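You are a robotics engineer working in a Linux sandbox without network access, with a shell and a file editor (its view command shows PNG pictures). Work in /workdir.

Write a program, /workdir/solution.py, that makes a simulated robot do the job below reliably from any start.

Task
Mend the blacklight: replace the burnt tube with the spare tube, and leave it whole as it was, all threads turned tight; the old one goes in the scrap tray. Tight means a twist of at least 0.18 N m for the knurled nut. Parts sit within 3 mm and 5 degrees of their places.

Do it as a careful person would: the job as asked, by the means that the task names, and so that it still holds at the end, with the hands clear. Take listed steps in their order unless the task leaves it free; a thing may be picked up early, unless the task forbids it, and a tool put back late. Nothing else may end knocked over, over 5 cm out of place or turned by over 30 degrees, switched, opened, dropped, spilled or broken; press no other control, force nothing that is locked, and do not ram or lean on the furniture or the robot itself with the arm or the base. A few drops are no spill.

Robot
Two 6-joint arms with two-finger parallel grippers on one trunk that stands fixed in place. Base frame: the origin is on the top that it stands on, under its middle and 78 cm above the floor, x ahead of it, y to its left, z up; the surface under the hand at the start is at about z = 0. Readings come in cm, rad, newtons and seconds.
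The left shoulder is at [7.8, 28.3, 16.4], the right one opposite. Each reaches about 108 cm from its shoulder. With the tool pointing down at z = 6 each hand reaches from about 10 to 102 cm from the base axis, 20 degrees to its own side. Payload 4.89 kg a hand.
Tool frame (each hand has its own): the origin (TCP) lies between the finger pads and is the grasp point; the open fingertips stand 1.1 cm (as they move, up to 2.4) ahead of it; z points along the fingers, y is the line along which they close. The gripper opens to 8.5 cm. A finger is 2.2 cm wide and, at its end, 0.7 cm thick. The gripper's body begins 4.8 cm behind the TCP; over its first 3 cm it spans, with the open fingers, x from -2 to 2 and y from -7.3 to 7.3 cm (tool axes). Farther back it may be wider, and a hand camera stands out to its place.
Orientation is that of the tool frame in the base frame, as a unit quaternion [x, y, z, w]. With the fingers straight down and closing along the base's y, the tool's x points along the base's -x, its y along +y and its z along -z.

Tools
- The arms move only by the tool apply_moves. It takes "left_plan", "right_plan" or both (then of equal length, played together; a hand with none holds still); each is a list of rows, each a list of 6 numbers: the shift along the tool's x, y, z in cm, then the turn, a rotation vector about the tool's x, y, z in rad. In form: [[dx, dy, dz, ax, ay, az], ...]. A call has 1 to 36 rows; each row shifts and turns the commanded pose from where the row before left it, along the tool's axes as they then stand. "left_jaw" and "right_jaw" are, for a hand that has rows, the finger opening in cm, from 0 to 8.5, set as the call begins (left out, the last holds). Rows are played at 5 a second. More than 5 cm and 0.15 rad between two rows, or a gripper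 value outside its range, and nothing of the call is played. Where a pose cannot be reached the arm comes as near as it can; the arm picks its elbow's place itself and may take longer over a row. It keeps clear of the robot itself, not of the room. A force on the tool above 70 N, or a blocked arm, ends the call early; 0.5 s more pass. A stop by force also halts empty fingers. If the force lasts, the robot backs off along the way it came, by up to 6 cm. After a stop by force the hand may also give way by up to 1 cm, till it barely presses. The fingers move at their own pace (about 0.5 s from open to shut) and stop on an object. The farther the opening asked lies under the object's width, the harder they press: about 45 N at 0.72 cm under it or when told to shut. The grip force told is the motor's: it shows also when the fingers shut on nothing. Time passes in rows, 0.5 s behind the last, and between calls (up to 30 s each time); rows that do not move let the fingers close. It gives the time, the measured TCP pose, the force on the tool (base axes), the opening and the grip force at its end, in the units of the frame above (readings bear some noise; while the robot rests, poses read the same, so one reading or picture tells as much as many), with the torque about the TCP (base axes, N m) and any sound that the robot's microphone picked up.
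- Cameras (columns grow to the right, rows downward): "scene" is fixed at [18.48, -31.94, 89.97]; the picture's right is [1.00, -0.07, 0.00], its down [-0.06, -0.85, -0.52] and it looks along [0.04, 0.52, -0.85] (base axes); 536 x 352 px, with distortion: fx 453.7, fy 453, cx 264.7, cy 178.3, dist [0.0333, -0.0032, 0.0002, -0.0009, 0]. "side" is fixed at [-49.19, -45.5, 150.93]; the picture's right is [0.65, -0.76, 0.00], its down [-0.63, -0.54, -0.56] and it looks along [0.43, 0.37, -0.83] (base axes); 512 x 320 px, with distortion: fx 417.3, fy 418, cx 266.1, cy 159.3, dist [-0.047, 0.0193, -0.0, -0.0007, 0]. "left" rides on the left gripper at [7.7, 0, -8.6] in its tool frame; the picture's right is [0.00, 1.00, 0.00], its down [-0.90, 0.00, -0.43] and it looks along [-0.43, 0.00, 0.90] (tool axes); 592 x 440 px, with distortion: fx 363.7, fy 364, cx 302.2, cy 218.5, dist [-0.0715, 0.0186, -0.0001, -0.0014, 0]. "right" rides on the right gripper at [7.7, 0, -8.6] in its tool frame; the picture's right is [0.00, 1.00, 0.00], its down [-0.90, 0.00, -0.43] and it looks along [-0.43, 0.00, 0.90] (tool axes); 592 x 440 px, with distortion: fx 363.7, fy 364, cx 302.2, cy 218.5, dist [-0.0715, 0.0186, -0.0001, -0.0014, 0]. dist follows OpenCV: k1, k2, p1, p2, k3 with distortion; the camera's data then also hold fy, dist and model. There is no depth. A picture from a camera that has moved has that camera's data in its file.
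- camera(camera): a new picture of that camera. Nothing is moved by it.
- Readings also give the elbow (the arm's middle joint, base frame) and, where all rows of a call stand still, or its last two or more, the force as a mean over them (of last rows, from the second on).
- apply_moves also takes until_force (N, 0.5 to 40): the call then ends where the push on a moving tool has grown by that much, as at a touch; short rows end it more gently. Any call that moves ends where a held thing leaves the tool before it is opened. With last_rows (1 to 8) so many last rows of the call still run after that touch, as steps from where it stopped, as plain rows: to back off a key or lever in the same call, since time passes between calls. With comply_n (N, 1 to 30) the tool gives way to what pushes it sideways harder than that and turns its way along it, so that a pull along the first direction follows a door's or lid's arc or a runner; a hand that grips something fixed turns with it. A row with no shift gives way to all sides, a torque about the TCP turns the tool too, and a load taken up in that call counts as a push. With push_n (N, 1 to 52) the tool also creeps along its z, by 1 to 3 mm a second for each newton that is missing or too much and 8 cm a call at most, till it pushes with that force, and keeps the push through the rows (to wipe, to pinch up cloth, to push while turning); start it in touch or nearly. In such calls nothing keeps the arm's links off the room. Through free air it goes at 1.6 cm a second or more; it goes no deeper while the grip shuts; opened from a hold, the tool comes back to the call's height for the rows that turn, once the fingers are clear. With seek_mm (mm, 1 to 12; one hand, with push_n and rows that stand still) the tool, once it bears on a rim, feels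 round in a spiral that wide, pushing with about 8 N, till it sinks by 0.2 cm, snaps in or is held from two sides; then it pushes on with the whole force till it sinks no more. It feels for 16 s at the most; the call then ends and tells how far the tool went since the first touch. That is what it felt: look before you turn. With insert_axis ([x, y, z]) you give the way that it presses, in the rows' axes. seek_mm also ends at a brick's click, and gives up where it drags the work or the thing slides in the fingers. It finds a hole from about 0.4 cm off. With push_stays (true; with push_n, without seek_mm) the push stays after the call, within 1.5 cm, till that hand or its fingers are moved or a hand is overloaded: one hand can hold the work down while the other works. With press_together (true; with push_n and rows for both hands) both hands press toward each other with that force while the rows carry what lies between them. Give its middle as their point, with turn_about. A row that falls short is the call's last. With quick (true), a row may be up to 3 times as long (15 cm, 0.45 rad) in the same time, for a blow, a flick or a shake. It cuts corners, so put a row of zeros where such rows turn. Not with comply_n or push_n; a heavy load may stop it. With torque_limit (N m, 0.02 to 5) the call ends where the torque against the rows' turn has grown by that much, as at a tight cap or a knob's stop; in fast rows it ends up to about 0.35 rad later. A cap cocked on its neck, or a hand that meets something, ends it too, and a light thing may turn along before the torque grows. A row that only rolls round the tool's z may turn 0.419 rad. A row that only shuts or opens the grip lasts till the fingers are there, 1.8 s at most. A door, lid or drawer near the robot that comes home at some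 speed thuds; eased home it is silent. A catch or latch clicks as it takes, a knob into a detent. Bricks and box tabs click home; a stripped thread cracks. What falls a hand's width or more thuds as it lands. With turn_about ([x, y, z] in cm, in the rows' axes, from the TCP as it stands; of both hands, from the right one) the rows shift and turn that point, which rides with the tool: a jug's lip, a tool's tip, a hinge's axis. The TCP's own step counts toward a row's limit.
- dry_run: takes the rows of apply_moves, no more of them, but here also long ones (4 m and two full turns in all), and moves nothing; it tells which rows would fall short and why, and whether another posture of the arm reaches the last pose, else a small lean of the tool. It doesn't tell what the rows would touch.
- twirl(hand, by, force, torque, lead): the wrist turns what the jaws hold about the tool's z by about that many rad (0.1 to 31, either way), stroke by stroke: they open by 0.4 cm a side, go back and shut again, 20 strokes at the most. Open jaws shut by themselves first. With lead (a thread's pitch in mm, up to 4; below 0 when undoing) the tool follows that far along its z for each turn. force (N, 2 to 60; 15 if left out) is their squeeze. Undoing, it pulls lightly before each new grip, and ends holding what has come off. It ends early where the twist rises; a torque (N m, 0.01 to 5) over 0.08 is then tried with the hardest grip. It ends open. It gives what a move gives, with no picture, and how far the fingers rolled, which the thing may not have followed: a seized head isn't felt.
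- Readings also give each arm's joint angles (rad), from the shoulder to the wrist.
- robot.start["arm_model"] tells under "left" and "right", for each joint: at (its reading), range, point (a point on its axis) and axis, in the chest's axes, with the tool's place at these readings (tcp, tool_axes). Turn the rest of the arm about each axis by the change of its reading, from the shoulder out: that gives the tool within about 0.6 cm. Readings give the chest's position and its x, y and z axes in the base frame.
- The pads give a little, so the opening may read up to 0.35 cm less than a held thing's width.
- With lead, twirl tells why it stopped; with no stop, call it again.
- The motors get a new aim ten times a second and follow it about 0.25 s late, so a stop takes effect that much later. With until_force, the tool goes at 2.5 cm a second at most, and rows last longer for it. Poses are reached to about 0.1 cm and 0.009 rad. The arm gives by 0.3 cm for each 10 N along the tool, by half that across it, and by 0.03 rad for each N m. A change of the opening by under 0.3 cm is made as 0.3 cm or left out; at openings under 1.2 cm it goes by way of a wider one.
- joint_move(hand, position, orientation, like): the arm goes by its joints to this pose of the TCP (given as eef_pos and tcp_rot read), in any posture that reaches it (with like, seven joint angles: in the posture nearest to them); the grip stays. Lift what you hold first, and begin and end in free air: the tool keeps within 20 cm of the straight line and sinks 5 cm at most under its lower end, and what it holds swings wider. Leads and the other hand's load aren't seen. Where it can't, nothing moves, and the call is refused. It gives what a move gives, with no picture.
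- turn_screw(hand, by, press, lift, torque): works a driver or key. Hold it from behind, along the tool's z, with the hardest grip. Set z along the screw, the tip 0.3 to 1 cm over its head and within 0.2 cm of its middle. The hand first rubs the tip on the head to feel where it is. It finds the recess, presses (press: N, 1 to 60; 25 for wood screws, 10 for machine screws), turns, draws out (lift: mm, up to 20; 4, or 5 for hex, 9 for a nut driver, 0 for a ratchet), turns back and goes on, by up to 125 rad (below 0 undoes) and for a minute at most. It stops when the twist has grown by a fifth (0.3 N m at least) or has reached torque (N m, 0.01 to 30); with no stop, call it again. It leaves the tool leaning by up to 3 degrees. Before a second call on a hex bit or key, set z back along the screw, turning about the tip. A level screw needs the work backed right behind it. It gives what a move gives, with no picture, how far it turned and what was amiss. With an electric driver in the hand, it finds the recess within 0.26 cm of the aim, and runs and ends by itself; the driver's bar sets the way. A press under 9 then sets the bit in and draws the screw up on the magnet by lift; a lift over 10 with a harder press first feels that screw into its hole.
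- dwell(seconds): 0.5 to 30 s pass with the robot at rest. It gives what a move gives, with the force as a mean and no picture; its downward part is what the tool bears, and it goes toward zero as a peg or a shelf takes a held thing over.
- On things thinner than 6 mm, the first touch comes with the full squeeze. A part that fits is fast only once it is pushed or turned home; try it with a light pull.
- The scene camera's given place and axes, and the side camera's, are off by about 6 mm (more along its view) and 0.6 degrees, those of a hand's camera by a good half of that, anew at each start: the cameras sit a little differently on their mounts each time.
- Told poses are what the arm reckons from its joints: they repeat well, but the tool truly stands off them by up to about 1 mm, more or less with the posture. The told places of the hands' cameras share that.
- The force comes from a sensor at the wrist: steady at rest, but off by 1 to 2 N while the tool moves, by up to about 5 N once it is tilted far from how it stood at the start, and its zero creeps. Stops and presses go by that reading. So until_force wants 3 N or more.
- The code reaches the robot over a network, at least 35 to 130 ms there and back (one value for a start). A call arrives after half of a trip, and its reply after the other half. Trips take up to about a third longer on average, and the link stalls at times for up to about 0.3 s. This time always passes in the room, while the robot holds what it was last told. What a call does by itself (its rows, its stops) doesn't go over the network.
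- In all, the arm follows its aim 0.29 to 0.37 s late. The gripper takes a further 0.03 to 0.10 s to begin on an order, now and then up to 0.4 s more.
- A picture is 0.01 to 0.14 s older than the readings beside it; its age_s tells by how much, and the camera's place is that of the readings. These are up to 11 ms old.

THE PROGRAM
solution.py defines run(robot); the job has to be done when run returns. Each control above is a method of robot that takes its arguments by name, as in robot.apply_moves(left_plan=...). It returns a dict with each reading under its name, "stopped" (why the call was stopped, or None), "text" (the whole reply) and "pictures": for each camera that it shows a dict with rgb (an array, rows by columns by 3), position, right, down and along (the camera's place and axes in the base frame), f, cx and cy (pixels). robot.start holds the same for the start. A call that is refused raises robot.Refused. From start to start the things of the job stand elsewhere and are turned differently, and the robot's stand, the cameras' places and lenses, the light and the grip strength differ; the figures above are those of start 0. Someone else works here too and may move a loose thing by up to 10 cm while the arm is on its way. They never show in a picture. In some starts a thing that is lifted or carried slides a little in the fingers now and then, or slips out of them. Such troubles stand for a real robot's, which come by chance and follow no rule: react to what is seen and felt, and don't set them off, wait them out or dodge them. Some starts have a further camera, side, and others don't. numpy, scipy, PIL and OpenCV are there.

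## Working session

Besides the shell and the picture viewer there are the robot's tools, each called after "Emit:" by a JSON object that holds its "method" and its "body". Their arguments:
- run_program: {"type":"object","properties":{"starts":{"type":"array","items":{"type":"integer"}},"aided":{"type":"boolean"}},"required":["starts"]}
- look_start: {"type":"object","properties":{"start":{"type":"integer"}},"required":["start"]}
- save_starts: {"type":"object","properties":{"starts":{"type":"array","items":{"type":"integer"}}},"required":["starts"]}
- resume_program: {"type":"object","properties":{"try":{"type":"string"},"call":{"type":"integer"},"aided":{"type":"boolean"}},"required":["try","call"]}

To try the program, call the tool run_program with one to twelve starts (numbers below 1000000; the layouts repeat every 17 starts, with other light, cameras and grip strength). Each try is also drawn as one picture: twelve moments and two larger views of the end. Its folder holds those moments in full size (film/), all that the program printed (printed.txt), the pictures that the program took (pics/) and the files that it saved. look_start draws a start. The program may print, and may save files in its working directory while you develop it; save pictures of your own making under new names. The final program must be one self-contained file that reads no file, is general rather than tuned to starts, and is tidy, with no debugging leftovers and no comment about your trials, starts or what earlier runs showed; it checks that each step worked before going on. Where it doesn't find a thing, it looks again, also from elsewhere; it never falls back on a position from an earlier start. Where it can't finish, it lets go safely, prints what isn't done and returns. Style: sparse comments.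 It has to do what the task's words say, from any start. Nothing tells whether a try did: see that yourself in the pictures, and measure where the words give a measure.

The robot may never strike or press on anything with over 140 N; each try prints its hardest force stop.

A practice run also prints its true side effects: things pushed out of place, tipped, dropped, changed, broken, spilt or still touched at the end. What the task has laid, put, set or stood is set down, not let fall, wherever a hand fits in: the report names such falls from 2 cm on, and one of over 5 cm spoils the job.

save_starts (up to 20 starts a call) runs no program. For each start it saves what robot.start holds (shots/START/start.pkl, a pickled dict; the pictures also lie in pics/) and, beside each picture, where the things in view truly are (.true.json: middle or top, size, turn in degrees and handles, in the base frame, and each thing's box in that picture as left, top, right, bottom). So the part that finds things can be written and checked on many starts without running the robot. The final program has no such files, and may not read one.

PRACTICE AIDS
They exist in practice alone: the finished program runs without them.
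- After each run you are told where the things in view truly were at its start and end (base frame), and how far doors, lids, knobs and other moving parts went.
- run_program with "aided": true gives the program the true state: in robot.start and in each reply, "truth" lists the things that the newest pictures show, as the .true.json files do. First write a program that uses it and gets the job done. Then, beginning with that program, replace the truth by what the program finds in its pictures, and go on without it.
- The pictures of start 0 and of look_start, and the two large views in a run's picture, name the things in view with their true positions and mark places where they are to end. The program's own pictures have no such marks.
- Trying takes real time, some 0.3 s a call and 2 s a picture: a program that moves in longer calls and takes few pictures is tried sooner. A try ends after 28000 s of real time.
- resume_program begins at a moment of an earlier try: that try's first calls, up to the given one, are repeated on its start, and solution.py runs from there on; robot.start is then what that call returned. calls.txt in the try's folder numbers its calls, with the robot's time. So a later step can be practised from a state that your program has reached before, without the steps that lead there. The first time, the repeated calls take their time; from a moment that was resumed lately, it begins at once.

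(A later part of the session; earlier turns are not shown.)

```bash
cd /workdir && cat src/e_bench.py
```

```text
# ---------------------------------------------------------------- what stands on the table

class Part:
    """A thing and where it was last seen; lost if it is known not to be there any more."""

    def __init__(self, shape, pose=None):
        self.shape, self.name, self.pose = shape, shape.name, pose
        self.lost = pose is None
        self.mistaken = []


def filled(solid, spacing):
    ticks = map(np.linspace, *solid, np.ceil((solid[1] - solid[0]) / spacing).astype(int) + 1)
    return np.stack(np.meshgrid(*ticks), -1).reshape(-1, 3)


def tool_points(opening):
    """Points of the fingers, the gripper's body and its camera, in the tool frame."""
    tip, gap = fingertip(opening), opening / 2
    points = [filled(box(2.0, max(4.0, gap + 3.1), (-7.8, -4.8)), 1.5), filled(box((5, 10), 2.5, (-10, -7)), 1.5)]
    for side in (-1, 1):
        points.append(filled(box(1.1, sorted([side * gap, side * (gap + 0.7)]), (tip - 3.9, tip)), [1.1, 0.35, 1]))
        points.append(filled(box(0.9, sorted([side * gap, side * (gap + 1.4)]), (tip - 4.5, tip - 0.6)), [2, 0.35, 1]))
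        points.append(filled(box(1.7, sorted([side * gap, side * (gap + 3.1)]), (-4.8, tip - 4.3)), 1.2))
    return np.vstack(points)


def tilt_of(pose):
    return float(np.arccos(np.clip(pose[2, 2], -1, 1)))


def apart(a, b):
    return norm(a[:3, 3] - b[:3, 3])


class Bench:
    """What is known of the things on the table. seats are their places in the lamp's frame."""

    def __init__(self, arm_bases):
        self.lamp, self.tray = Part(lamp_shape()), Part(TRAY)
        self.burnt, self.spare = Part(BURNT), Part(SPARE)
        self.plates, self.nuts = [Part(shape) for shape in PLATES], [Part(NUT), Part(NUT)]
        self.parts = [self.lamp, self.tray, self.burnt, self.spare, *self.plates, *self.nuts]
        self.seats = {self.burnt: frame(UP * TUBE_Z), self.spare: frame(UP * TUBE_Z)}
        z = HOUSING_TOP
        for plate in self.plates:
            self.seats[plate] = frame(UP * (z + plate.shape.top))
            z += plate.shape.height
        for nut, end in zip(self.nuts, (1, -1)):
            self.seats[nut] = frame([end * STUD_X, 0, z + NUT.top])
        self.mounted = {self.burnt, *self.plates, *self.nuts}
        self.pillars = [(base[:2], 11.5) for base in arm_bases] + [(np.zeros(2), 5.5)]
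        self.overview = None

    def seat(self, part):
        return self.lamp.pose @ self.seats[part]

    def others(self, part):
        return [other for other in self.parts if other is not part and not other.lost]

    def lamp_as_built(self, loose_edges=False):
        plates = [plate.shape for plate in self.plates if plate in self.mounted]
        ends = [np.sign(self.seats[nut][0, 3]) for nut in self.nuts if nut in self.mounted]
        return lamp_shape(plates, ends, loose_edges)

    def place_lamp(self, pose):
        self.lamp.pose, self.lamp.lost = pose, False
        for part in self.mounted:
            part.pose, part.lost = self.seat(part), False

    def clearance(self, points, part=None):
        """The least distance of these points from the table and from all known things but this part."""
        least = points[:, 2].min()
        points = points[points[:, 2] < 12]
        for other in self.others(part) if len(points) else ():
            local = carry(inverse(other.pose), points)
            for low, high in other.shape.bulk:
                least = min(least, np.linalg.norm(np.maximum(np.maximum(low - local, local - high), 0), axis=1).min())
        return least

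    def clear_of_robot(self, points):
        """The robot's bases widen above the table, and the arm does not mind what it holds."""
        points = points[points[:, 2] > 2.5]
        return all(np.all(np.linalg.norm(points[:, :2] - axis, axis=1) > radius) for axis, radius in self.pillars)

    def sunk(self, part, pose):
        """How deep the part would stick in what is under it; below 0 if it would float."""
        points = carry(pose, filled(box(*(part.shape.size[:2] / 2 - 0.35), [-part.shape.height / 2] * 2), 0.35))
        ground = np.zeros(len(points))
        for other in self.others(part):
            local = carry(inverse(other.pose), points)[:, :2]
            for low, high in other.shape.bulk:
                if norm((high - low)[:2]) > 1:
                    over = np.all((local > low[:2]) & (local < high[:2]), axis=1)
                    ground[over] = np.maximum(ground[over], other.pose[2, 3] + high[2])
        return (ground - points[:, 2]).max()

    def bare(self, points):
        """Where the overview shows bare table."""
        view = self.overview
        return view.pick((view.colours["bare"] > 0.5) & (view.clear > 0), view.project(points * [1, 1, 0]))

    def taken(self, points, margin, part=None):
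        """Where known things but this part stand."""
        return np.any([np.all(abs(carry(inverse(other.pose), points)[..., :2]) < other.shape.size[:2] / 2 + margin, -1)
                       for other in self.others(part)], 0)

    def free_spots(self, part, near, yaws, cell=0.4):
        """Level poses on bare table with room for the fingers, the nearest first."""
        xs, ys = np.arange(1, 45, cell), np.arange(-60, 60, cell)
        grid = np.stack(np.meshgrid(xs, ys, [0], indexing="ij"), -1)[:, :, 0]
        shape, spots = part.shape, []
        free = self.bare(grid) & ~self.taken(grid, 0.3, part)
        for axis, radius in self.pillars:
            free &= np.linalg.norm(grid[..., :2] - axis, axis=2) > radius + 0.5
        ticks = np.arange(-32, 33) * cell
        for yaw in yaws:
            along, across, _ = abs(np.stack(np.meshgrid(ticks, ticks, [0], indexing="ij"), -1)[:, :, 0]
                                   @ turn(UP * yaw)).transpose(2, 0, 1)
            footprint = (along < shape.size[0] / 2 + 0.6) & (across < shape.width / 2 + 0.6)
            footprint |= (along < min(4.5, shape.size[0] / 2 + 1.8)) & (across < shape.width / 2 + 1.6)
            room = cv2.erode(np.uint8(free), np.uint8(footprint), borderValue=0)
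            spots += [(norm(spot[:2] - near[:2]), *spot[:2], yaw) for spot in grid[room > 0]]
        chosen = []
        for _, x, y, yaw in sorted(spots):
            pose = flat(x, y, shape.height / 2, yaw)
            if all(apart(pose, other) > 1.5 for other in chosen):
                chosen.append(pose)
                yield pose

    def levels(self, part, spot):
        """The heights at which the part's middle may be if it lies flat at this spot."""
        tops = {0.0}
        for other in self.others(part):
            local = carry(inverse(other.pose), spot)
            if np.all(abs(local[:2]) < other.shape.size[:2] / 2) and tilt_of(other.pose) < 0.02:
                if other is self.lamp:
                    tops |= {BASE_TOP, HOUSING_TOP}
                elif other is self.tray:
                    tops.add(TRAY_FLOOR)
                elif other in self.plates:
                    tops.add(round(other.pose[2, 3] + other.shape.top, 2))
        return [top + part.shape.height / 2 for top in sorted(tops)]

    def fit(self, view, part, pose, doubt=0.6):
        """The part's pose near this one: lying flat on something if that explains the picture."""
        shape = part.shape
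        roll, pitch, yaw = 0.05 * (shape in PLATES), 0.04 * (shape is not NUT), 0.07 * (shape is not NUT)
        if shape is TRAY:
            return locate(view, shape, pose, [doubt, doubt, 0, 0, 0, yaw])
        free = locate(view, shape, pose, [doubt, doubt, 0.4, roll, pitch, yaw])
        fits = [free]
        for z in self.levels(part, free.pose[:3, 3]):
            if abs(z - free.pose[2, 3]) < 0.8 and tilt_of(free.pose) < 0.15:
                level = flat(*free.pose[:2, 3], z, yaw_of(free.pose))
                match = locate(view, shape, level, [0.3, 0.3, 0, 0, 0, 0.2 * yaw], 600)
                fits.append(match._replace(score=match.score + 0.06))
        return max(fits, key=lambda match: match.score)

    def track(self, view, part):
        """Follows a thing that should be where it was; False if it is not."""
        if part is self.lamp or part in self.mounted:
            spread = [0.25, 0.25, 0, 0, 0, 0.01]
            match = locate(view, self.lamp_as_built(), self.lamp.pose, spread, 600)
            match = match if match.good else locate(view, FOOT, self.lamp.pose, spread, 600)
            log("lamp", match, self.lamp)  # DEV
            if match.good:
                self.place_lamp(match.pose)
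            self.lamp.lost = not match.good
        else:
            match = self.fit(view, part, part.pose)
            log("track", match, part)  # DEV
            part.pose, part.lost = (match.pose, False) if match.good else (part.pose, True)
        return match.good

    def refresh(self, view, dragged):
        """Follows the loose things that a dragged part may have pushed; a pile moves as one."""
        loose = [part for part in self.others(dragged) if part in (*self.plates, *self.nuts)
                 and part not in self.mounted and apart(part.pose, dragged.pose) < 22]
        while loose:
            top = max(loose, key=lambda part: part.pose[2, 3])
            pile = [part for part in loose if norm(part.pose[:2, 3] - top.pose[:2, 3]) < 1]
            match = locate(view, top.shape, top.pose, [1.2, 1.2, 0, 0, 0, 0.1 * (top.shape is not NUT)], 2500)
            log("refresh", match, top)  # DEV
            change = match.pose @ inverse(top.pose) if match.good else np.eye(4)
            for part in pile:
                part.pose = change @ part.pose
                loose.remove(part)

    def credit(self, view, part, match):
        """How far a match found by searching is to be believed; not at all below 0.3."""
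        pose, shape = match.pose, part.shape
        twins = [other.pose for other in self.others(part) if other.shape.size[0] == shape.size[0] != 2 * PLATE_END]
        if not match.good or match.shown < 0.7 or pose[0, 3] < -3 or any(apart(pose, twin) < 1.5 for twin in twins):
            return 0.0
        if shape not in PLATES:
            return match.score
        eye = eye_in(view, pose)
        return (match.score - 0.15 * min(abs(self.sunk(part, pose)), 1.5)) * (eye[2] > 0.4 * norm(eye))

    def search(self, view, part):
        """Looks for the part in the whole picture."""
        eye = view.camera[:3, 3]
        centre, reach = (eye + 0.7 * eye[2] * view.camera[:3, 2]) * [1, 1, 0], min(0.85 * eye[2], 40)
        shape = self.lamp_as_built(True) if part is self.lamp else part.shape.afar
        if part is self.lamp:
            fits = [locate(view, model, pose, [0.6, 0.6, 0, 0, 0, 0.04])
                    for model in (shape, FOOT) for pose in scan(view, model, 0, centre, reach, 3)]
        elif shape is not part.shape:
            fits = [locate(view, shape, pose, [0.5, 0.5, 0.1, 0, 0.03, 0.05], 500)
                    for z in self.heights(part) for pose in scan(view, shape, z, centre, reach, 8)]
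        else:
            guesses = [pose for z in self.heights(part) for pose in scan(view, shape, z, centre, reach)]
            fits = [self.fit(view, part, pose) for pose in guesses + self.landings(view, part)]
        fits = [fit._replace(score=self.credit(view, part, fit)) for fit in fits]
        fits = [fit for fit in fits if fit.score > 0.3]
        if not fits:
            log("search failed", None, part)  # DEV
            return False
        best = max(fits, key=lambda fit: fit.score - 0.3 * sum(apart(fit.pose, p) < 1.5 for p in part.mistaken))
        log("search", best, part)  # DEV
        if part is self.lamp:
            wanted = -PI / 2 if part.pose is None else yaw_of(part.pose)
            self.place_lamp(best.pose @ flat(0, 0, 0, PI * (abs(wrap(yaw_of(best.pose) - wanted)) > PI / 2)))
        else:
            part.pose, part.lost = best.pose, False
        return True

    def heights(self, part):
        if part.pose is None or part is self.tray:
            return [part.shape.height / 2]
        return self.levels(part, part.pose[:3, 3])

    def landings(self, view, part):
        """Poses in which a plate that fell may lean on something."""
        if part not in self.plates or part.pose is None:
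            return []
        fits = []
        for z, roll in product((1.5, 3.0, 5.5, 7.5), (-0.7, -0.25, 0.25, 0.7)):
            if z < part.pose[2, 3] + 1:
                start = flat(*part.pose[:2, 3], z, yaw_of(part.pose)) @ frame(axes=turn([roll, 0, 0]))
                fits.append(locate(view, part.shape, start, [1.5, 1.8, 1.0, 0.2, 0.12, 0.1], 2500))
        return [fit.pose for fit in sorted(fits, key=lambda fit: -fit.score)[:3]]
```

```bash
cd /workdir && cat src/f_hands.py
```

```text
# ---------------------------------------------------------------- taking and putting

    """A part slipped or something has moved: the step has to be begun anew."""


Grasp = namedtuple("Grasp", "cost tool hold opening")
OPEN = 8.5


def squeeze(shape):
    return shape.width - 0.3


def openings(shape):
    if shape in PLATES:
        return shape.width + 1.0, shape.width + 0.5
    return (3.7, 3.2) if shape is NUT else (3.4, 2.4, 1.9)


def twins(shape):
    """The turns that leave a shape the same, each with how far it leans the hand sideways."""
    if shape is NUT:
        return [(flat(0, 0, 0, yaw), 0.0) for yaw in np.arange(8) * PI / 4]
    leans = (0.0,) if shape in PLATES else (0.0, -0.13, 0.13, -0.26, 0.26, -0.38, 0.38)
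    return [(flat(0, 0, 0, yaw) @ frame(axes=turn([lean, 0, 0])), abs(lean)) for yaw in (0, PI) for lean in leans]


def best_along(shape):
    """A plate is held off its middle, so that the camera looks down on one of its holes."""
    return 2.5 if shape in PLATES else 0.0


def unease(tool):
    """Low for a hand that has its camera to the right and does not hang over what stands behind the work."""
    ahead = tool[:3, :3] @ np.array([[10, 0, -7], [0, 6, -4.8], [0, -6, -4.8], [0, 0, -25]]).T
    return 0.1 * abs(wrap(yaw_of(tool) + PI / 2)) + 0.12 * max(0, (ahead[0] - 0.7 * ahead[2]).max() - 2.7)


def alike(a, b):
    return apart(a, b) < 0.4 and norm(a[:3, :3] - b[:3, :3]) < 0.05


def grasps(part):
    """Ways to grip a part, the plainest first."""
    shape, found = part.shape, []
    alongs = (0.0,) if shape is NUT else (0.0, 2.5, -2.5, 4.5, -4.5, 6.0, -6.0)
    pitches = (0.0, 0.3, -0.3) if shape is NUT else (0.0, 0.3, -0.3, 0.6, -0.6, 0.9, -0.9)
    for (twin, lean), along, pitch, (rank, opening) in product(twins(shape), alongs, pitches,
                                                               enumerate(openings(shape))):
        grip = frame([along, 0, 0], turn([0, pitch, 0])) @ down(0, 0, 0, 0)
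        tips = corners(box(1.1, opening / 2 + 0.7, [fingertip(shape.width)] * 2))
        margin = 0.1 if lean else 0.25 + 0.6 * min(abs(part.pose[2, 1]), 0.3) * (shape in PLATES)
        depth = (margin - shape.height / 2 - carry(twin @ grip, tips)[:, 2].min()) / -(twin @ grip)[2, 2]
        if depth < fingertip(shape.width) + 0.9 * abs(pitch) - 0.12:
            grip = grip @ frame(-UP * depth)
            tool = part.pose @ twin @ grip
            cost = 0.2 * abs(along - best_along(shape)) + 1.6 * abs(pitch) + 3 * lean + 0.2 * rank + unease(tool)
            found.append(Grasp(cost, tool, inverse(grip), opening))
    return sorted(found, key=lambda grasp: grasp.cost)


class Hand(Arm):
    """An arm with its camera and its load; hold is the load's pose in the frame of the aim."""

    def __init__(self, robot, name):
        super().__init__(robot, name)
        self.mount, self.load, self.hold = np.eye(4), None, None

    @property
    def pressing(self):
        return self.reading("finger_force") > 5

    def has(self, shape):
        return self.pressing and abs(self.opening - shape.width) < 0.3

    def look(self):
        view = View(self.robot.camera(camera=self.name)["pictures"][self.name], self.mount)
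        view.hide(self.pose, fingers(self.opening))
        return view

    def play(self, poses, jaw=None, **options):
        done = super().play(poses, jaw, **options)
        log_move(self, done)  # DEV
        if self.load:
            self.load.pose = self.aim @ self.hold
            if not self.pressing:
                self.load.lost, self.load = True, None
                log("SLIP")  # DEV
                raise Again
        return done

    def points(self):
        """Points of the tool and of its load, in the tool frame."""
        load = np.zeros((0, 3))
        if self.load:
            load = carry(self.hold, filled(box(*self.load.shape.size / 2), 1.0))
        return tool_points(self.opening), load

    def raised(self, pose, level):
        """The pose, high enough for the tool and its load to be above this level."""
        return shifted(pose, UP * max(0, level - carry(pose, np.vstack(self.points()))[:, 2].min()))

    def measure_hold(self, view):
        """Finds how the load sits in the fingers; False if it does not show."""
        shape, pose = self.load.shape, self.aim @ self.hold
        spread = np.array([0.08, 0.04, 0.4, 0, 0.01, 0] if shape is NUT else [0.4, 0.06, 0.35, 0.01, 0.04, 0.008])
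        match = locate(view, shape, pose, spread)
        if not match.good or match.edges < 0.62:
            slides = (-0.8, 0.8) if shape is NUT else (-7, -5, -3, -1.5, 0, 1.5, 3, 5, 7)
            wider = [locate(view, shape, pose @ frame([slide, 0, 0]), spread * [2.5, 1, 1.5, 1, 4, 1])
                     for slide in slides]
            best = max(wider, key=lambda fit: fit.score)
            match = best if best.score > match.score + 0.08 else match
        match = match._replace(good=match.edges > 0.7 * shape.least[0] and match.colour > 0.8 * shape.least[1])
        log("hold", match, self.load, inverse(self.aim) @ match.pose)  # DEV
        if match.good:
            self.load.pose, self.hold = match.pose, inverse(self.aim) @ match.pose
        return match.good


class Worker:
    """Finds, takes, carries and sets down parts. The right hand works; the left one fetches."""

    def __init__(self, robot):
        self.right, self.left = Hand(robot, "right"), Hand(robot, "left")
        self.hand = self.right
        self.bench = Bench([self.right.base, self.left.base])

    def use(self, hand):
        if hand is not self.hand:
            self.hand.park()
            self.hand = hand
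            hand.come_to(down(28, 22, 40, 0) if hand is self.left else down(25, 0, 42, 0))

    def is_clear(self, poses):
        tool, load = self.hand.points()
        points = np.vstack([tool, load])
        return all(self.bench.clearance(carry(pose, points), self.hand.load) > 0.7
                   and self.bench.clear_of_robot(carry(pose, load)) for pose in poses)

    def route(self, goal, *beyond):
        """Waypoints to a pose above the goal that pass over everything, if the arm can go on from there."""
        hand = self.hand
        if not all(hand.within_reach(pose) for pose in (goal, *beyond)):
            return None
        refused = 0
        for level, detour in product((4.0, 8.7, 9.7, 12.0) if hand.load else (11.5,), (False, True)):
            start, end = hand.raised(hand.aim, level), hand.raised(goal, level)
            ways = [start, end]
            if detour:
                middle = (start[:3, 3] + end[:3, 3]) / 2
                middle[0] = max(middle[0], 22)
                ways[1:1] = frame(middle, start[:3, :3]), frame(middle, end[:3, :3])
            poses = [pose for a, b in zip(ways, ways[1:]) for pose in hand.line(a, b, 1.5)]
            if refused < 2 and self.is_clear([start, *poses]):
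                if hand.can_go(*ways, goal, *beyond):
                    return ways
                refused += 1
        return None

    def travel(self, goal, jaw=None):
        ways = self.route(goal)
        return bool(ways) and self.hand.go(*ways, goal, jaw=jaw)

    def viewpoints(self, part):
        """Poses from which to look for a part: over its last place, then over the whole table."""
        if part.pose is not None and part is not self.bench.lamp:
            x, y, _ = part.pose[:3, 3]
            for hand, z, (shift, yaw) in product((self.right, self.left), (26, 33), ((1, 0), (-1, PI))):
                pose = down(np.clip(x + shift, 14, 30), y, z, yaw)
                if hand is self.right or y > 25:
                    yield hand, pose
        y = 0 if self.bench.lamp.pose is None else self.bench.lamp.pose[1, 3]
        for y in (y, 24, -20, 10, -8):
            yield self.right, down(26, y, 41, 0)
        for x, y, yaw in ((24, -8, PI), (24, 16, PI), (28, -34, -PI / 2)):
            yield self.right, down(x, y, 36, yaw)
        for x, y, yaw in ((30, 28, 0), (30, 46, 0), (28, 62, 0), (30, 40, PI)):
            yield self.left, down(x, y, 36, yaw)

    def find(self, part):
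        """Looks for the part till it is found; gives the picture that shows it."""
        for hand, pose in self.viewpoints(part):
            if hand.within_reach(pose) and (hand is self.hand or not self.hand.load):
                self.use(hand)
                if self.travel(pose, None if hand.load else OPEN):
                    view = hand.look()
                    if self.bench.search(view, part):
                        return view
        raise Trouble(f"the {part.name} was not found")

    def look_over(self):
        """Takes a picture of the table round the lamp from high up."""
        self.use(self.right)
        if self.bench.lamp.lost:
            self.find(self.bench.lamp)
        x, y, _ = self.bench.lamp.pose[:3, 3]
        if not any(self.travel(down(x + 9, share * y, 40, 0), OPEN) for share in (1, 0.7, 0.3)):
            raise Trouble("the table cannot be looked over")
        self.bench.overview = self.right.look()

    def has_room(self, part, tool, opening):
        points = tool_points(opening)
        return all(self.bench.clearance(carry(tool, points - UP * back), part) > 0.05 for back in (0, 2, 4))

    def plan_grasp(self, part, failed):
        """The first grasp that has room and that an arm reaches, with the way there."""
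        options, ruled_out = grasps(part), [grasp.tool for grasp in failed]
        for (low, high), hand in product(((0, 1.3), (1.3, 2.6), (2.6, 9)), (self.right, self.left)):
            if hand is self.left and part.pose[1, 3] < 20:
                continue
            out_of_reach = []
            for grasp in options:
                if (low <= grasp.cost < high and hand.within_reach(grasp.tool)
                        and not any(alike(grasp.tool, tool) for tool in ruled_out + out_of_reach)
                        and self.has_room(part, grasp.tool, grasp.opening)):
                    self.use(hand)
                    hover = grasp.tool @ frame(-UP * 7)
                    hover = hover if tilt_of(grasp.tool) < PI - 0.1 else at_height(hover, max(14, hover[2, 3]))
                    ways = self.route(hover, grasp.tool)
                    if ways:
                        return grasp, [*ways, hover]
                    out_of_reach.append(grasp.tool)
        return None, None

    def take(self, part):
        """Ends with the part in a hand, lifted off its place."""
        bench, failed = self.bench, []
        for _ in range(12):
            if part in bench.mounted and bench.lamp.lost:
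                self.find(bench.lamp)
            if part.lost:
                self.find(part)
            planned = part.pose
            grasp, ways = self.plan_grasp(part, failed)
            hand = self.hand
            if not grasp:
                log("NO GRASP", None, part)  # DEV
                self.work_free(part)
                failed = []
                continue
            log("grasp", None, part, None, hand.name, grasp.cost, grasp.opening, grasp.hold[:3, 3])  # DEV
            if not hand.go(*ways, jaw=grasp.opening):
                failed.append(grasp)
            elif not bench.track(hand.look(), part):
                part.mistaken.append(planned)
            elif apart(planned, part.pose) < 1.5 and tilt_of(inverse(planned) @ part.pose) < 0.12:
                tool = part.pose @ inverse(planned) @ grasp.tool
                if not self.has_room(part, tool, grasp.opening - 0.2):
                    continue
                hand.go(tool @ inverse(grasp.tool) @ hand.aim, tool @ frame(-UP * 3))
                hand.touch(tool, 5, 0.4)
                if apart(hand.aim, tool) < 0.3:
                    hand.grip(squeeze(part.shape))
                    if hand.has(part.shape):
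                        hand.load, hand.hold, part.mistaken = part, inverse(hand.aim) @ tool @ grasp.hold, []
                        return self.lift()
                    hand.grip(grasp.opening)
                log("MISSED", None, part)  # DEV
                failed.append(grasp)
                hand.go(ways[-1])
                bench.track(hand.look(), part)
        raise Trouble(f"the {part.name} could not be gripped")

    def drags(self, part):
        """Ways to drag a plate that leans or is hemmed in to where it can be gripped: (shift, spot to press)."""
        bench, pose, shape = self.bench, part.pose, part.shape
        along, across, slope = ray(yaw_of(pose)), ray(yaw_of(pose) + PI / 2), np.arcsin(pose[2, 1])
        options = []
        if abs(slope) > 0.4:
            options.append((0, -np.sign(slope) * across * (shape.width * (1 - np.cos(slope)) / 2 + 1.2), 0.0))
        area = filled(box(*shape.size[:2] / 2, 0), 1.0)
        for side, length in product((-1, 1), (2, 3, 4.5, 6.5, 8.5, 11)):
            spot = pose[:3, 3] + side * length * across
            level = flat(*spot[:2], bench.levels(part, spot)[-1], yaw_of(pose))
            for goal, end in ((level, 0.0), (shifted(pose, side * length * along), side * (PLATE_END - 1.7))):
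                shift, points = (goal[:3, 3] - pose[:3, 3]) * [1, 1, 0], carry(goal, area)
                blocked = goal[2, 3] > pose[2, 3] + 0.3 or bench.sunk(part, goal) > max(bench.sunk(part, pose), 0) + 0.3
                unknown = np.mean(~bench.bare(points) & ~bench.taken(points, 1.5))
                there = Part(shape, goal)
                if not blocked and bench.clear_of_robot(points + 3 * UP) and any(
                        self.has_room(part, grasp.tool, grasp.opening + 0.5) for grasp in grasps(there)[:60]):
                    options.append((length + 40 * unknown, shift, end))
        return [(shift, carry(pose, [end, 0, shape.top])) for _, shift, end in sorted(options, key=lambda o: o[0])]

    def work_free(self, part):
        """For a part that offers no grip: drags it with the shut fingers, or has it looked for again."""
        bench, hand, planned = self.bench, self.right, part.pose
        if part in bench.mounted:
            bench.lamp.lost = True
            return
        self.look_over()
        part.lost = True
        for shift, spot in self.drags(part) if part in bench.plates else ():
            tools = [down(*spot + UP * (fingertip(0) + 0.1), yaw_of(planned) + k * PI / 2) for k in range(4)]
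            for tool in sorted(tools, key=unease):
                if self.has_room(part, tool, 0) and self.route(at_height(tool, 16), tool, shifted(tool, shift)):
                    self.travel(at_height(tool, 16), OPEN)
                    if bench.track(hand.look(), part) and apart(planned, part.pose) < 1.5:
                        self.drag(part, shifted(tool, part.pose[:3, 3] - planned[:3, 3]), shift)
                    return
        part.mistaken.append(planned)

    def drag(self, part, tool, shift):
        hand = self.hand
        log("DRAG", None, part, None, shift)  # DEV
        hand.go(at_height(tool, hand.aim[2, 3]), shifted(tool, UP * 3), jaw=0)
        hand.touch(shifted(tool, -UP * 1.5), 3, 0.3)
        hand.play(hand.path([shifted(hand.aim, shift)], norm(shift) / 30), push_n=7)
        hand.aim = down(*hand.pose[:3, 3], yaw_of(hand.aim))
        hand.go(at_height(hand.aim, 16))
        part.pose, part.lost = shifted(part.pose, shift), True
        self.bench.refresh(self.find(part), part)

    def lift(self):
        hand, bench = self.hand, self.bench
        part, (_, load) = hand.load, hand.points()
        if part in bench.mounted:
            bench.mounted.remove(part)
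            if hand.touch(shifted(hand.aim, UP * 0.8), 25, 0.12 if part.shape not in PLATES else 0.4):
                raise Trouble(f"the {part.name} does not come off")
        axis = min(bench.pillars, key=lambda pillar: norm(hand.aim[:2, 3] - pillar[0]))[0]
        away = np.append(part.pose[:2, 3] - axis, 0) / norm(part.pose[:2, 3] - axis)
        for distance in range(9):
            if bench.clear_of_robot(carry(shifted(hand.aim, away * distance + UP * 5), load)):
                break
        if distance:
            hand.go(shifted(hand.aim, UP * 0.4), shifted(hand.aim, away * (distance + 0.5) + UP * 0.6), step=0.8)
        level = next(level for level in (4.0, 8.7, 9.7, 12.0)
                     if level == 12 or self.is_clear([hand.raised(hand.aim, level)]) and level > part.pose[2, 3])
        hand.go(hand.raised(hand.aim, level), step=2.5)
        return hand.measure_hold(hand.look())

    def plan_placing(self, goal, turns=None):
        """How to turn the load so that the hand has room at the goal, its opening there, and the way."""
        hand, shape = self.hand, self.hand.load.shape

        def cost(option):
            tool = goal @ option[0] @ inverse(hand.hold)
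            return 3 * option[1] + unease(tool) + 0.05 * abs(hand.posture(tool)[1] - hand.posture(hand.aim)[1])

        for twin, lean in sorted(turns or twins(shape), key=cost):
            tool = goal @ twin @ inverse(hand.hold)
            for opening in openings(shape)[bool(lean):]:
                if self.bench.clearance(carry(shifted(tool, UP * (0.2 + 1.5 * lean)), tool_points(opening)),
                                        hand.load) > 0.05:
                    ways = self.route(tool)
                    if ways:
                        return twin, lean, opening, ways
                    break
        return None

    def line_up(self, base, seat, gap, tolerance):
        """Brings the load to this gap over its seat on the base, measuring both in the same pictures."""
        hand = self.hand
        ends = corners(box(*hand.load.shape.size / 2))
        for attempt in range(5):
            view = hand.look()
            if not hand.measure_hold(view) and tolerance < 0.2:
                return False
            view.hide(hand.load.pose, hand.load.shape.bulk)
            if base in self.bench.parts and not self.bench.track(view, base):
                return False
            wanted = shifted(base.pose @ seat, UP * gap)
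            miss = carry(wanted, ends) - carry(hand.load.pose, ends)
            if np.linalg.norm(miss * [1, 1, 0.3], axis=1).max() < tolerance * (1 + attempt / 3):
                break
            tool = wanted @ inverse(hand.hold)
            if not hand.go(at_height(tool, max(tool[2, 3], hand.aim[2, 3])), tool, step=2.5):
                return False
            if tolerance >= 0.2:
                break
        return True

    def let_go(self, opening, rise=0.0):
        hand = self.hand
        if rise:
            hand.go(shifted(hand.aim, UP * rise), settle=0)
        hand.load.lost, hand.load = False, None
        hand.grip(opening)
        back = hand.aim @ frame(-UP * 3)
        hand.go(back, at_height(back, max(14, back[2, 3] + 4)), step=2.5)

    def lay(self, base, seat):
        """Sets the load down at a seat on the base. None if the hand cannot get there."""
        hand, part = self.hand, self.hand.load
        plan = self.plan_placing(base.pose @ seat)
        if not plan:
            return None
        twin, lean, opening, ways = plan
        if not (hand.go(*ways) and self.line_up(base, seat @ twin, 1.2, 0.3)):
            return False
        hand.touch(shifted(hand.aim, -UP * (part.pose[2, 3] - part.shape.height / 2 + 0.4)))
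        self.let_go(opening, 1.2 * lean)
        part.pose = base.pose @ seat
        return self.bench.track(hand.look(), part) and apart(part.pose, base.pose @ seat) < 3

    def lay_aside(self, near, yaws, fit=lambda spot: True):
        """Sets the load down on a free spot of the table."""
        spots = filter(fit, self.bench.free_spots(self.hand.load, near, yaws))
        for spot, _ in zip(spots, range(40)):
            laid = self.lay(Part(TRAY, spot), np.eye(4))
            if laid is not None:
                return laid
        raise Trouble(f"there is no room to set the {self.hand.load.name} down")
```

```bash
cd /workdir && cat src/g_job.py src/h_dev.py
```

```text
# ---------------------------------------------------------------- the job

STROKE, THREAD_LEAD, NUT_FREE, NUT_FIRM = 2 * ROLL_MAX, 0.1 / (2 * PI), 3.5, 1.8
TIGHT = (0.32, 0.3, 0.27, 0.25, 0.23)  # N m, asked of each new grip; the fingers slip at about this


class Job(Worker):
    def __init__(self, robot):
        super().__init__(robot)
        bench = self.bench
        self.pile, self.nut_grips = [], {}
        self.steps = [("look the work over", self.survey)]
        self.steps += [("take a nut off", self.nut_off, nut) for nut in bench.nuts]
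        self.steps += [(f"take the {plate.name} off", self.plate_off, plate) for plate in bench.plates[::-1]]
        self.steps += [("put the burnt tube in the scrap tray", self.scrap), ("fit the spare tube", self.tube_in)]
        self.steps += [(f"put the {plate.name} back", self.plate_on, plate) for plate in bench.plates]
        self.steps += [("screw a nut on tight", self.nut_on, nut) for nut in bench.nuts[::-1]]
        self.steps += [("check the result", self.inspect)]

    def run(self):
        """Does each step till it has worked."""
        while self.steps:
            _, step, *parts = self.steps[0]
            log("STEP", None, None, None, self.steps[0][0])  # DEV
            for _ in range(10):
                try:
                    if step(*parts):
                        break
                except Again:
                    continue
            else:
                raise Trouble("it did not work after several tries")
            self.steps.pop(0)

    def give_up(self):
        """Sets down what is held and takes the hand away."""
        hand = self.hand
        try:
            if hand.load:
                hand.touch(at_height(hand.aim, 1.5))
                self.let_go(openings(hand.load.shape)[-1])
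        except Again:
            pass
        hand.grip(min(OPEN, hand.opening + 0.8))
        hand.go(at_height(hand.aim, max(30, hand.aim[2, 3])))

    def on_lamp(self, x, y):
        return carry(self.bench.lamp.pose, [x, y, 0])

    def survey(self):
        bench, hand = self.bench, self.right
        if bench.lamp.pose is None:
            self.left.park()
            hand.come_to(down(25, 0, 42, 0))
        self.find(bench.lamp)
        shape, views = bench.lamp_as_built(True), []
        for x, y, z, yaw in ((0, 0, 24, 0.5), (0, 0, 14, 0.5), (4, 0, 22, 0), (0, 1, 14, -0.5), (0, 4, 24, -0.5),
                             (-4, 0, 22, 1.03)):
            if self.travel(bench.lamp.pose @ down(x, y, z, yaw * PI), OPEN):
                views.append(hand.look())
        if len(views) < 4:
            return False
        mount, pose, worst = calibrate(views, shape, bench.lamp.pose, hand.mount)
        log("calibrated", None, None, None, worst, mount[:3, 3], rotvec(mount[:3, :3]))  # DEV
        if worst < 0.5:
            return False
        hand.mount = mount
        bench.place_lamp(pose)
        self.look_over()
        for part in (bench.tray, bench.spare):
            if not bench.search(bench.overview, part):
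                self.find(part)
        return True

    def holding(self, part):
        if self.hand.load is not part:
            self.take(part)

    def holding_well(self, part):
        """Takes the part; True if it then sits in the right hand as it must for fitting."""
        self.holding(part)
        hand = self.hand
        grip = inverse(hand.hold)
        slack = 0.2 if part.shape is NUT else 3.0 if part.shape in PLATES else 1.3
        if (hand is self.right and abs(grip[0, 3] - best_along(part.shape)) < slack and tilt_of(grip) > PI - 0.13
                and grip[2, 3] < fingertip(part.shape.width) + 0.25):
            return True
        self.lay_handy()
        return False

    def lay_handy(self):
        """Sets the load down where the right hand can grip it plainly."""
        part, yaw = self.hand.load, yaw_of(self.bench.lamp.pose)

        def handy(spot):
            return all(norm(spot[:2, 3] - hand.base[:2]) > 21 for hand in (self.right, self.left)) and \
                self.right.within_reach(down(*spot[:2, 3], 12, -PI / 2))

        log("RELAY", None, part)  # DEV
        self.lay_aside(part.pose[:3, 3] * [0.5, 0.5, 0] + self.on_lamp(0, 8) / 2, [yaw, yaw + PI / 2], handy)

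    def rolled(self, spot, roll):
        """The right hand's pose over a spot with its wrist rolled so far."""
        hand = self.right
        return hand.around_base(*hand.polar(down(*spot, 0))[:3], roll)

    def roll_to(self, roll, jaw, threaded=True, **options):
        hand = self.right
        angle = roll - hand.polar(hand.aim)[3]
        return hand.stroke(angle, angle * THREAD_LEAD * threaded, jaw, **options)

    def pull_test(self):
        """True if the nut in the fingers is fast on its stud; if it is not, it ends a little above it."""
        hand = self.right
        start = hand.aim
        fast = hand.touch(shifted(start, UP * 0.7), 3, 0.2)
        if fast:
            hand.go(start, settle=0)
        return fast

    def nut_off(self, nut):
        bench, hand = self.bench, self.right
        if nut in bench.mounted:
            self.look_over()
            depth = fingertip(NUT.width) - 0.55
            if not self.travel(self.rolled(nut.pose[:3, 3] + UP * 7, ROLL_MAX), NUT_FREE):
                raise Trouble("a nut is out of reach")
            if not bench.track(hand.look(), nut):
                return False
            tool = self.rolled(nut.pose[:3, 3] + UP * depth, ROLL_MAX)
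            hand.go(at_height(tool, hand.aim[2, 3]), shifted(tool, UP * 2.5))
            if hand.touch(tool, 5, 0.5) and apart(hand.aim, tool) > 0.3:
                return False
            for stroke in range(16):
                self.roll_to(-ROLL_MAX, squeeze(NUT) if stroke else NUT_FIRM)
                if not hand.pressing:
                    bench.mounted.remove(nut)
                    nut.lost = True
                    return False
                if stroke >= 3 and not self.pull_test():
                    break
                self.roll_to(ROLL_MAX, NUT_FREE, False)
            else:
                raise Trouble("a nut does not come off")
            bench.mounted.remove(nut)
            self.nut_grips[nut] = tool[:3, 3]
            hand.load, hand.hold = nut, inverse(down(0, 0, depth, 0))
            self.lift()
        self.holding(nut)
        end = bench.seats[nut][0, 3] / STUD_X

        def off_the_way(spot):
            return abs(carry(inverse(bench.lamp.pose), spot[:3, 3])[0]) > PLATE_END + 4

        return self.lay_aside(self.on_lamp(15.5 * end, -1), [0], off_the_way)

    def plate_off(self, plate):
        bench = self.bench
        if not self.hand.load:
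            self.look_over()
            if self.pile and not (bench.track(bench.overview, self.pile[-1]) or self.find(self.pile[-1])):
                return False
        self.holding(plate)
        laid = None
        if self.pile and not self.pile[-1].lost and tilt_of(self.pile[-1].pose) < 0.02:
            below = self.pile[-1]
            laid = self.lay(Part(TRAY, below.pose), frame(UP * (below.shape.top + plate.shape.top)))
        if laid is None:
            yaw = yaw_of(bench.lamp.pose)
            laid = self.lay_aside(self.on_lamp(0, 9.6), [yaw])
        if laid:
            self.pile.append(plate)
        return laid

    def scrap(self):
        bench, tube, tray = self.bench, self.bench.burnt, self.bench.tray
        if not self.hand.load:
            self.find(tray)
        self.holding(tube)
        for x, y in ((0, 0), (-1.2, 1.2), (1.2, 1.2), (-1.2, -1.2), (1.2, -1.2)):
            laid = self.lay(tray, frame([x, y, TRAY_FLOOR - TRAY.top + 0.8]))
            if laid is not None:
                return not self.hand.load and self.is_scrapped()
        raise Trouble("the scrap tray is out of reach")

    def is_scrapped(self):
        bench, tube = self.bench, self.bench.burnt
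        if not bench.track(self.find(bench.tray), tube):
            self.find(tube)
        ends = carry(inverse(bench.tray.pose) @ tube.pose, [[-6.8, 0, 0], [6.8, 0, 0]])
        return bool(np.all(abs(ends[:, :2]) < TRAY.size[:2] / 2) and np.all(ends[:, 2] < 0.7))

    def offer(self, part, seat, gap, turns=None):
        """Takes the part and lines it up over its seat on the lamp; gives the opening for letting go."""
        bench = self.bench
        if bench.lamp.lost:
            self.find(bench.lamp)
        if not self.holding_well(part):
            return None
        plan = self.plan_placing(bench.lamp.pose @ seat, turns and turns())
        if plan:
            twin, _, opening, ways = plan
            if self.hand.go(*ways) and self.line_up(bench.lamp, seat @ twin, gap, 0.06):
                return opening
            if bench.lamp.lost:
                return None
        self.hand.go(self.hand.raised(self.hand.aim, 9.7))
        self.lay_handy()
        return None

    def is_seated(self, part, view):
        """Whether the picture shows the part at its seat on the lamp."""
        bench = self.bench
        if not bench.track(view, bench.lamp):
            return False
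        seat = bench.seat(part)
        spread = [0.15, 0.15, 0.3, 0, 0, 0] if part.shape is NUT else [0.2, 0.2, 0.3, 0.01, 0.02, 0.02]
        match = locate(view, part.shape, seat, spread)
        log("seated?", match, part, inverse(seat) @ match.pose)  # DEV
        ends = corners(box(part.shape.size[0] / 2, 0, 0))
        return match.good and bool(np.all(abs(carry(match.pose, ends) - carry(seat, ends)) < [0.35, 0.35, 0.4]))

    def confirm(self, part):
        """After letting go: looks whether the part sits at its place, if need be from another side."""
        bench, hand = self.bench, self.right
        part.pose = bench.seat(part)
        bench.mounted.add(part)
        for yaw in (None, 0.5 * PI, -0.5 * PI):
            if yaw is not None and not self.travel(bench.lamp.pose @ down(0, 0, 20, yaw), OPEN):
                continue
            if self.is_seated(part, hand.look()):
                return True
        bench.mounted.remove(part)
        part.lost = True
        return False

    def tube_in(self):
        bench, hand, tube = self.bench, self.right, self.bench.spare
        opening = self.offer(tube, bench.seats[tube], 2.3, lambda: [t for t in twins(SPARE) if not t[1]])
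        if not opening:
            return False
        rest = hand.force[2]
        hand.touch(shifted(hand.aim, UP * (TUBE_Z - 0.3 - tube.pose[2, 3])))
        while not hand.heard("snap") and hand.force[2] - rest < 28 and tube.pose[2, 3] > TUBE_Z - 1.6:
            hand.go(shifted(hand.aim, -UP * 0.12), settle=2)
        log("snapped", None, tube, None, hand.heard("snap"), tube.pose[2, 3])  # DEV
        if not hand.heard("snap") and len(tube.mistaken) < 3:
            tube.mistaken.append(tube.pose)
            hand.go(hand.raised(hand.aim, 8.7), step=1.5)
            return False
        self.let_go(opening)
        return self.confirm(tube)

    def plate_on(self, plate):
        bench, hand = self.bench, self.right
        seat = bench.seats[plate]
        aside = np.append(RANDOM.normal(size=2) * 0.06, 0) * bool(plate.mistaken)
        opening = self.offer(plate, shifted(seat, aside), STUD_TOP + 0.7 + plate.shape.top - seat[2, 3])
        if not opening:
            return False
        for z, force in ((STUD_TOP + plate.shape.top - 0.8, 4), (seat[2, 3] - 0.4, 6)):
            hand.touch(shifted(hand.aim, UP * (z - plate.pose[2, 3])), force, 0.3)
            seen = hand.measure_hold(hand.look())
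            if not seen or tilt_of(plate.pose) > 0.035 or plate.pose[2, 3] > max(z, seat[2, 3]) + 0.4:
                log("CAUGHT", None, plate)  # DEV
                plate.mistaken.append(plate.pose)
                hand.go(hand.raised(hand.aim, 8.7), step=1.5)
                return False
        self.let_go(opening)
        return self.confirm(plate)

    def nut_on(self, nut):
        bench, hand = self.bench, self.right
        aside = np.append(RANDOM.normal(size=2) * 0.07, 0) * bool(nut.mistaken)
        entry = at_height(shifted(bench.seats[nut], aside), STUD_TOP + NUT.top)

        def wound_back():
            tool = self.rolled(carry(bench.lamp.pose, entry[:3, 3]) + UP * 2, -ROLL_MAX)
            return [(flat(0, 0, 0, yaw_of(tool) - yaw_of(bench.lamp.pose)), 0.0)]

        if not self.offer(nut, entry, 0.7, wound_back):
            return False
        hand.touch(shifted(hand.aim, -UP * 1.5), 3, 0.3)
        hand.go(shifted(hand.aim, -UP * 0.06))
        self.roll_to(ROLL_MAX, None, torque_limit=0.15)
        if not self.pull_test():
            log("NOT ENGAGED", None, nut)  # DEV
            nut.mistaken.append(nut.pose)
            return False
        hand.load = None
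        bench.mounted.add(nut)
        # Gripping the nut draws the lamp along, so it is gripped just where it was undone.
        offset = self.nut_grips.get(nut, hand.aim[:3, 3]) + UP * 0.5 - hand.aim[:3, 3]
        if norm(offset[:2]) < 0.4:
            hand.grip(NUT_FREE)
            hand.go(shifted(hand.aim, offset * [1, 1, nut in self.nut_grips]), settle=0)
        for _ in range(12):
            self.roll_to(-ROLL_MAX, NUT_FREE, False)
            if not self.roll_to(ROLL_MAX, squeeze(NUT), torque_limit=0.12):
                break
        tight = self.tighten()
        hand.grip(NUT_FREE)
        hand.go(shifted(hand.aim, UP * 6), step=2.5)
        if not (tight and self.confirm(nut)):
            raise Trouble("a nut does not go down tight")
        return True

    def tighten(self):
        hand = self.right
        for wanted in TIGHT:
            self.roll_to(min(hand.polar(hand.aim)[3] - 0.1, 0.8), NUT_FREE, False)
            rest = hand.reading("torque")[2]
            hand.grip(NUT_FIRM)
            for _ in range(24):
                hand.play([hand.aim @ frame(axes=turn(UP * 0.05))] * 2)
                log("twist", None, None, None, hand.reading("torque")[2] - rest)  # DEV
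                if hand.reading("torque")[2] - rest > wanted:
                    return True
        return False

    def inspect(self):
        bench = self.bench
        self.look_over()
        match = locate(bench.overview, bench.lamp_as_built(True), bench.lamp.pose, [0.4, 0.4, 0, 0, 0, 0.02])
        log("final", match, bench.lamp)  # DEV
        return match.good or self.find(bench.lamp) or True


def run(robot):
    job = Job(robot)
    log_start(robot, job)  # DEV
    try:
        job.run()
    except (Trouble, robot.Refused) as trouble:
        log("TROUBLE", None, None, None, trouble)  # DEV
        job.give_up()
        print(f"Stopped, because {trouble}. Not done: " + "; ".join(step[0] for step in job.steps) + ".")
    else:
        print("The blacklight is mended and the burnt tube lies in the scrap tray.")


import pickle as _pickle, time as _time
_D = dict(truth=[], t=0, meta=[], n=0, f=None)
np.set_printoptions(precision=2, suppress=True, linewidth=200)


def _out(text):
    if _D["f"] is None:
        _D["f"] = open("log.txt", "w")
    _D["f"].write(f"{_D['t']:6.1f} {text}\n"); _D["f"].flush()


def log(tag, match=None, part=None, rel=None, *rest):
    text = tag
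    if part is not None:
        text += " " + part.name
    if match is not None:
        p = match.pose
        text += f" #{_D['n']} {'ok' if match.good else 'BAD'} e{match.edges:.2f} c{match.colour:.2f} s{match.shown:.2f} at {p[:3,3]} y{np.degrees(yaw_of(p)):.1f} t{np.degrees(tilt_of(p)):.1f}"
        name = {"blacklight": "blacklight housing"}.get(part.name, part.name)
        c = [t for t in _D["truth"] if t["name"] == name and "centre" in t]
        if c:
            t = min(c, key=lambda t: norm(np.subtract(t["centre"], p[:3, 3])))
            e = p[:3, 3] - t["centre"]
            if name == "blacklight housing": e[2] = 0
            text += f" ERR {e} {np.degrees(wrap(2 * (yaw_of(p) - np.radians(t['yaw']))) / 2) * (part.shape is not NUT):.1f} tt{t['tilt']}"
    if rel is not None:
        text += f" rel {rel[:3,3]}"
    for r in rest:
        text += " " + (f"{r:.3f}" if isinstance(r, float) else str(r))
    _out(text)


def log_move(hand, done):
    r = hand.reply
    _D["t"] = r["t"]
    extra = " | ".join(l for l in r["text"].split("\n") if not l.startswith(("left", "right_", "chest", "head", "t:", "right joints", "truth")))
    _out(f"   mv {hand.name[0]} {hand.pose[:3,3]} y{np.degrees(yaw_of(hand.pose)):.0f} e{hand.pose[:3,3]-hand.aim[:3,3]} F{hand.force} T{np.array(hand.reading('torque'))} o{hand.opening} g{hand.reading('finger_force')} {'' if done else 'STOP'} {extra[:90]}")


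def log_start(robot, job):
    def look(self):
        r = self.robot.camera(camera=self.name)
        pic = r["pictures"][self.name]
        _D["truth"], _D["n"], _D["t"] = r.get("truth", []), _D["n"] + 1, r.get("t", _D["t"])
        _D["meta"].append(dict(tag=job.steps[0][0], hand=self.name, tool=self.pose, opening=self.opening, truth=_D["truth"], mount=self.mount,
                               pic={k: v for k, v in pic.items() if k != "rgb"}, t=_D["t"]))
        _pickle.dump(_D["meta"], open("meta.pkl", "wb"))
        view = View(pic, self.mount)
        view.hide(self.pose, fingers(self.opening))
        return view
    Hand.look = look
    if FUZZ:
        _fuzz(robot, job)


def _fuzz(robot, job):
    rng = np.random.default_rng(int(abs(robot.start["pictures"]["scene"]["position"][0]) * 1e4) + FUZZ_SEED)
    plain, done = Hand.play, set()

    def play(self, poses, jaw=None, **options):
        part = self.load
        key = (part, len(job.steps))
        if part and norm((poses[-1][:2, 3] - self.aim[:2, 3])) > 4 and key not in done:
            done.add(key)
            if rng.random() < FUZZ["plate" if part.shape in PLATES else "nut" if part.shape is NUT else "tube"]:
                P = [self.aim] + poses
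                d = np.cumsum([0] + [norm(b[:2, 3] - a[:2, 3]) for a, b in zip(P, P[1:])])
                s = rng.uniform(0.02, 0.98) * d[-1]
                k = int(np.searchsorted(d, s))
                t = (s - d[k - 1]) / (d[k] - d[k - 1])
                mid = moved(P[k - 1], t * np.array(row_between(P[k - 1], P[k])))
                Arm.play(self, P[1:k] + [mid])
                log("FUZZ DROP", None, part, None, (mid @ self.hold)[:3, 3], s, d[-1])
                Arm.play(self, [mid], part.shape.width + 1.0)
                ahead = shifted(mid, (poses[-1][:3, 3] - mid[:3, 3]) * [1, 1, 0] * min(1, rng.uniform(1, 4) / (d[-1] - s + 0.01)))
                return plain(self, [ahead], squeeze(part.shape))
        return plain(self, poses, jaw, **options)
    Hand.play = play
```

```bash
cd /workdir && cat lv.py sl.py t19.py && ls runs | sed 's/_start.*//' | sort | uniq -c && ls runs | grep 016 && nproc
```

```text
from vh import *
for f in ('e_bench','f_hands','g_job'): exec(compile(open(f'/workdir/src/{f}.py').read(),f,'exec'))
def log(*a): pass
def shots(run):
    m=pickle.load(open(f'runs/{run}/meta.pkl','rb'))
    fs=sorted((f for f in glob.glob(f'runs/{run}/pics/*.png') if not re.search(r'/000_',f)),key=lambda f:int(f.split('/')[-1].split('_')[0]))
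    assert len(fs)==len(m),(len(fs),len(m))
    for e,f in zip(m,fs): e['file']=f
    return [None]+m
def vw(e): return view(e,e['mount'])
import sys,re,glob
# short view of a run: only what is unusual
for d in sorted(glob.glob(f'/workdir/runs/{sys.argv[1]}_start*')):
    if len(sys.argv)>2 and d.split('start')[1] not in sys.argv[2:]: continue
    print('==',d.split('/')[-1]); step=''; shown=None
    for l in open(d+'/log.txt'):
        l=l.rstrip()
        if 'STEP' in l: step=l; continue
        odd=any(k in l for k in ('BAD','SLIP','FUZZ','DRAG','NO GRASP','MISSED','refresh','RELAY','CAUGHT','NOT ENG','TROUBLE','crack','thud','snapped','left 0','left 1','left 2','blocked','out of reach')) or ('search' in l and 'look the' not in step)
        m=re.search(r'ERR \[\s*(\S+)\s+(\S+)\s+(\S+)\s*\]',l)
        if m and max(abs(float(m[1])),abs(float(m[2])),abs(float(m[3]))/2)>0.3 and 'search' not in l: odd=True
        if odd:
            if shown!=step: print(step); shown=step
            print(' ',l[:165])
from lv import *
import time
for d in sorted(glob.glob('runs/01[56]_start*')):
    run=d[5:]; S=shots(run)
    n=[i for i in range(1,14) if S[i]['tool'][2,3]>39 and i>5][0]; e=S[n]; v=vw(e)
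    ts=[t for x in S[n:0:-1]+S[n:] for t in x['truth'] if t['name']=='leaflet']
    L=[lamp_truth(x) for x in S[1:8] if lamp_truth(x) is not None][0]
    t0=time.time()
    fits=[locate(v,LEAFLET,L@frame([a,25.5,0]),[2.5,1.6,0,0,0,0.08],3000) for a in (-12,-8,-4,0,4,8,12)]
    fits.sort(key=lambda m:-m.score); m=fits[0]; o=[f for f in fits if apart(f.pose,m.pose)>2][0]
    print(run,n,f'e{m.edges:.2f} c{m.colour:.2f} s{m.shown:.2f} sc{m.score:.2f} next {o.score:.2f}', (m.pose[:2,3]-ts[0]['centre'][:2], round(np.degrees(yaw_of(m.pose))-ts[0]['yaw'],1)) if ts else m.pose[:2,3],round(time.time()-t0,1))
      1 002
      1 003
      1 004
      2 005
      1 006
      1 007
      1 008
      1 009
     12 010
      4 011
      2 012
      2 013
      1 014
      6 015
     12 016
016_start0
016_start1
016_start10
016_start12
016_start13
016_start15
016_start16
016_start2
016_start4
016_start5
016_start6
016_start7
2
```

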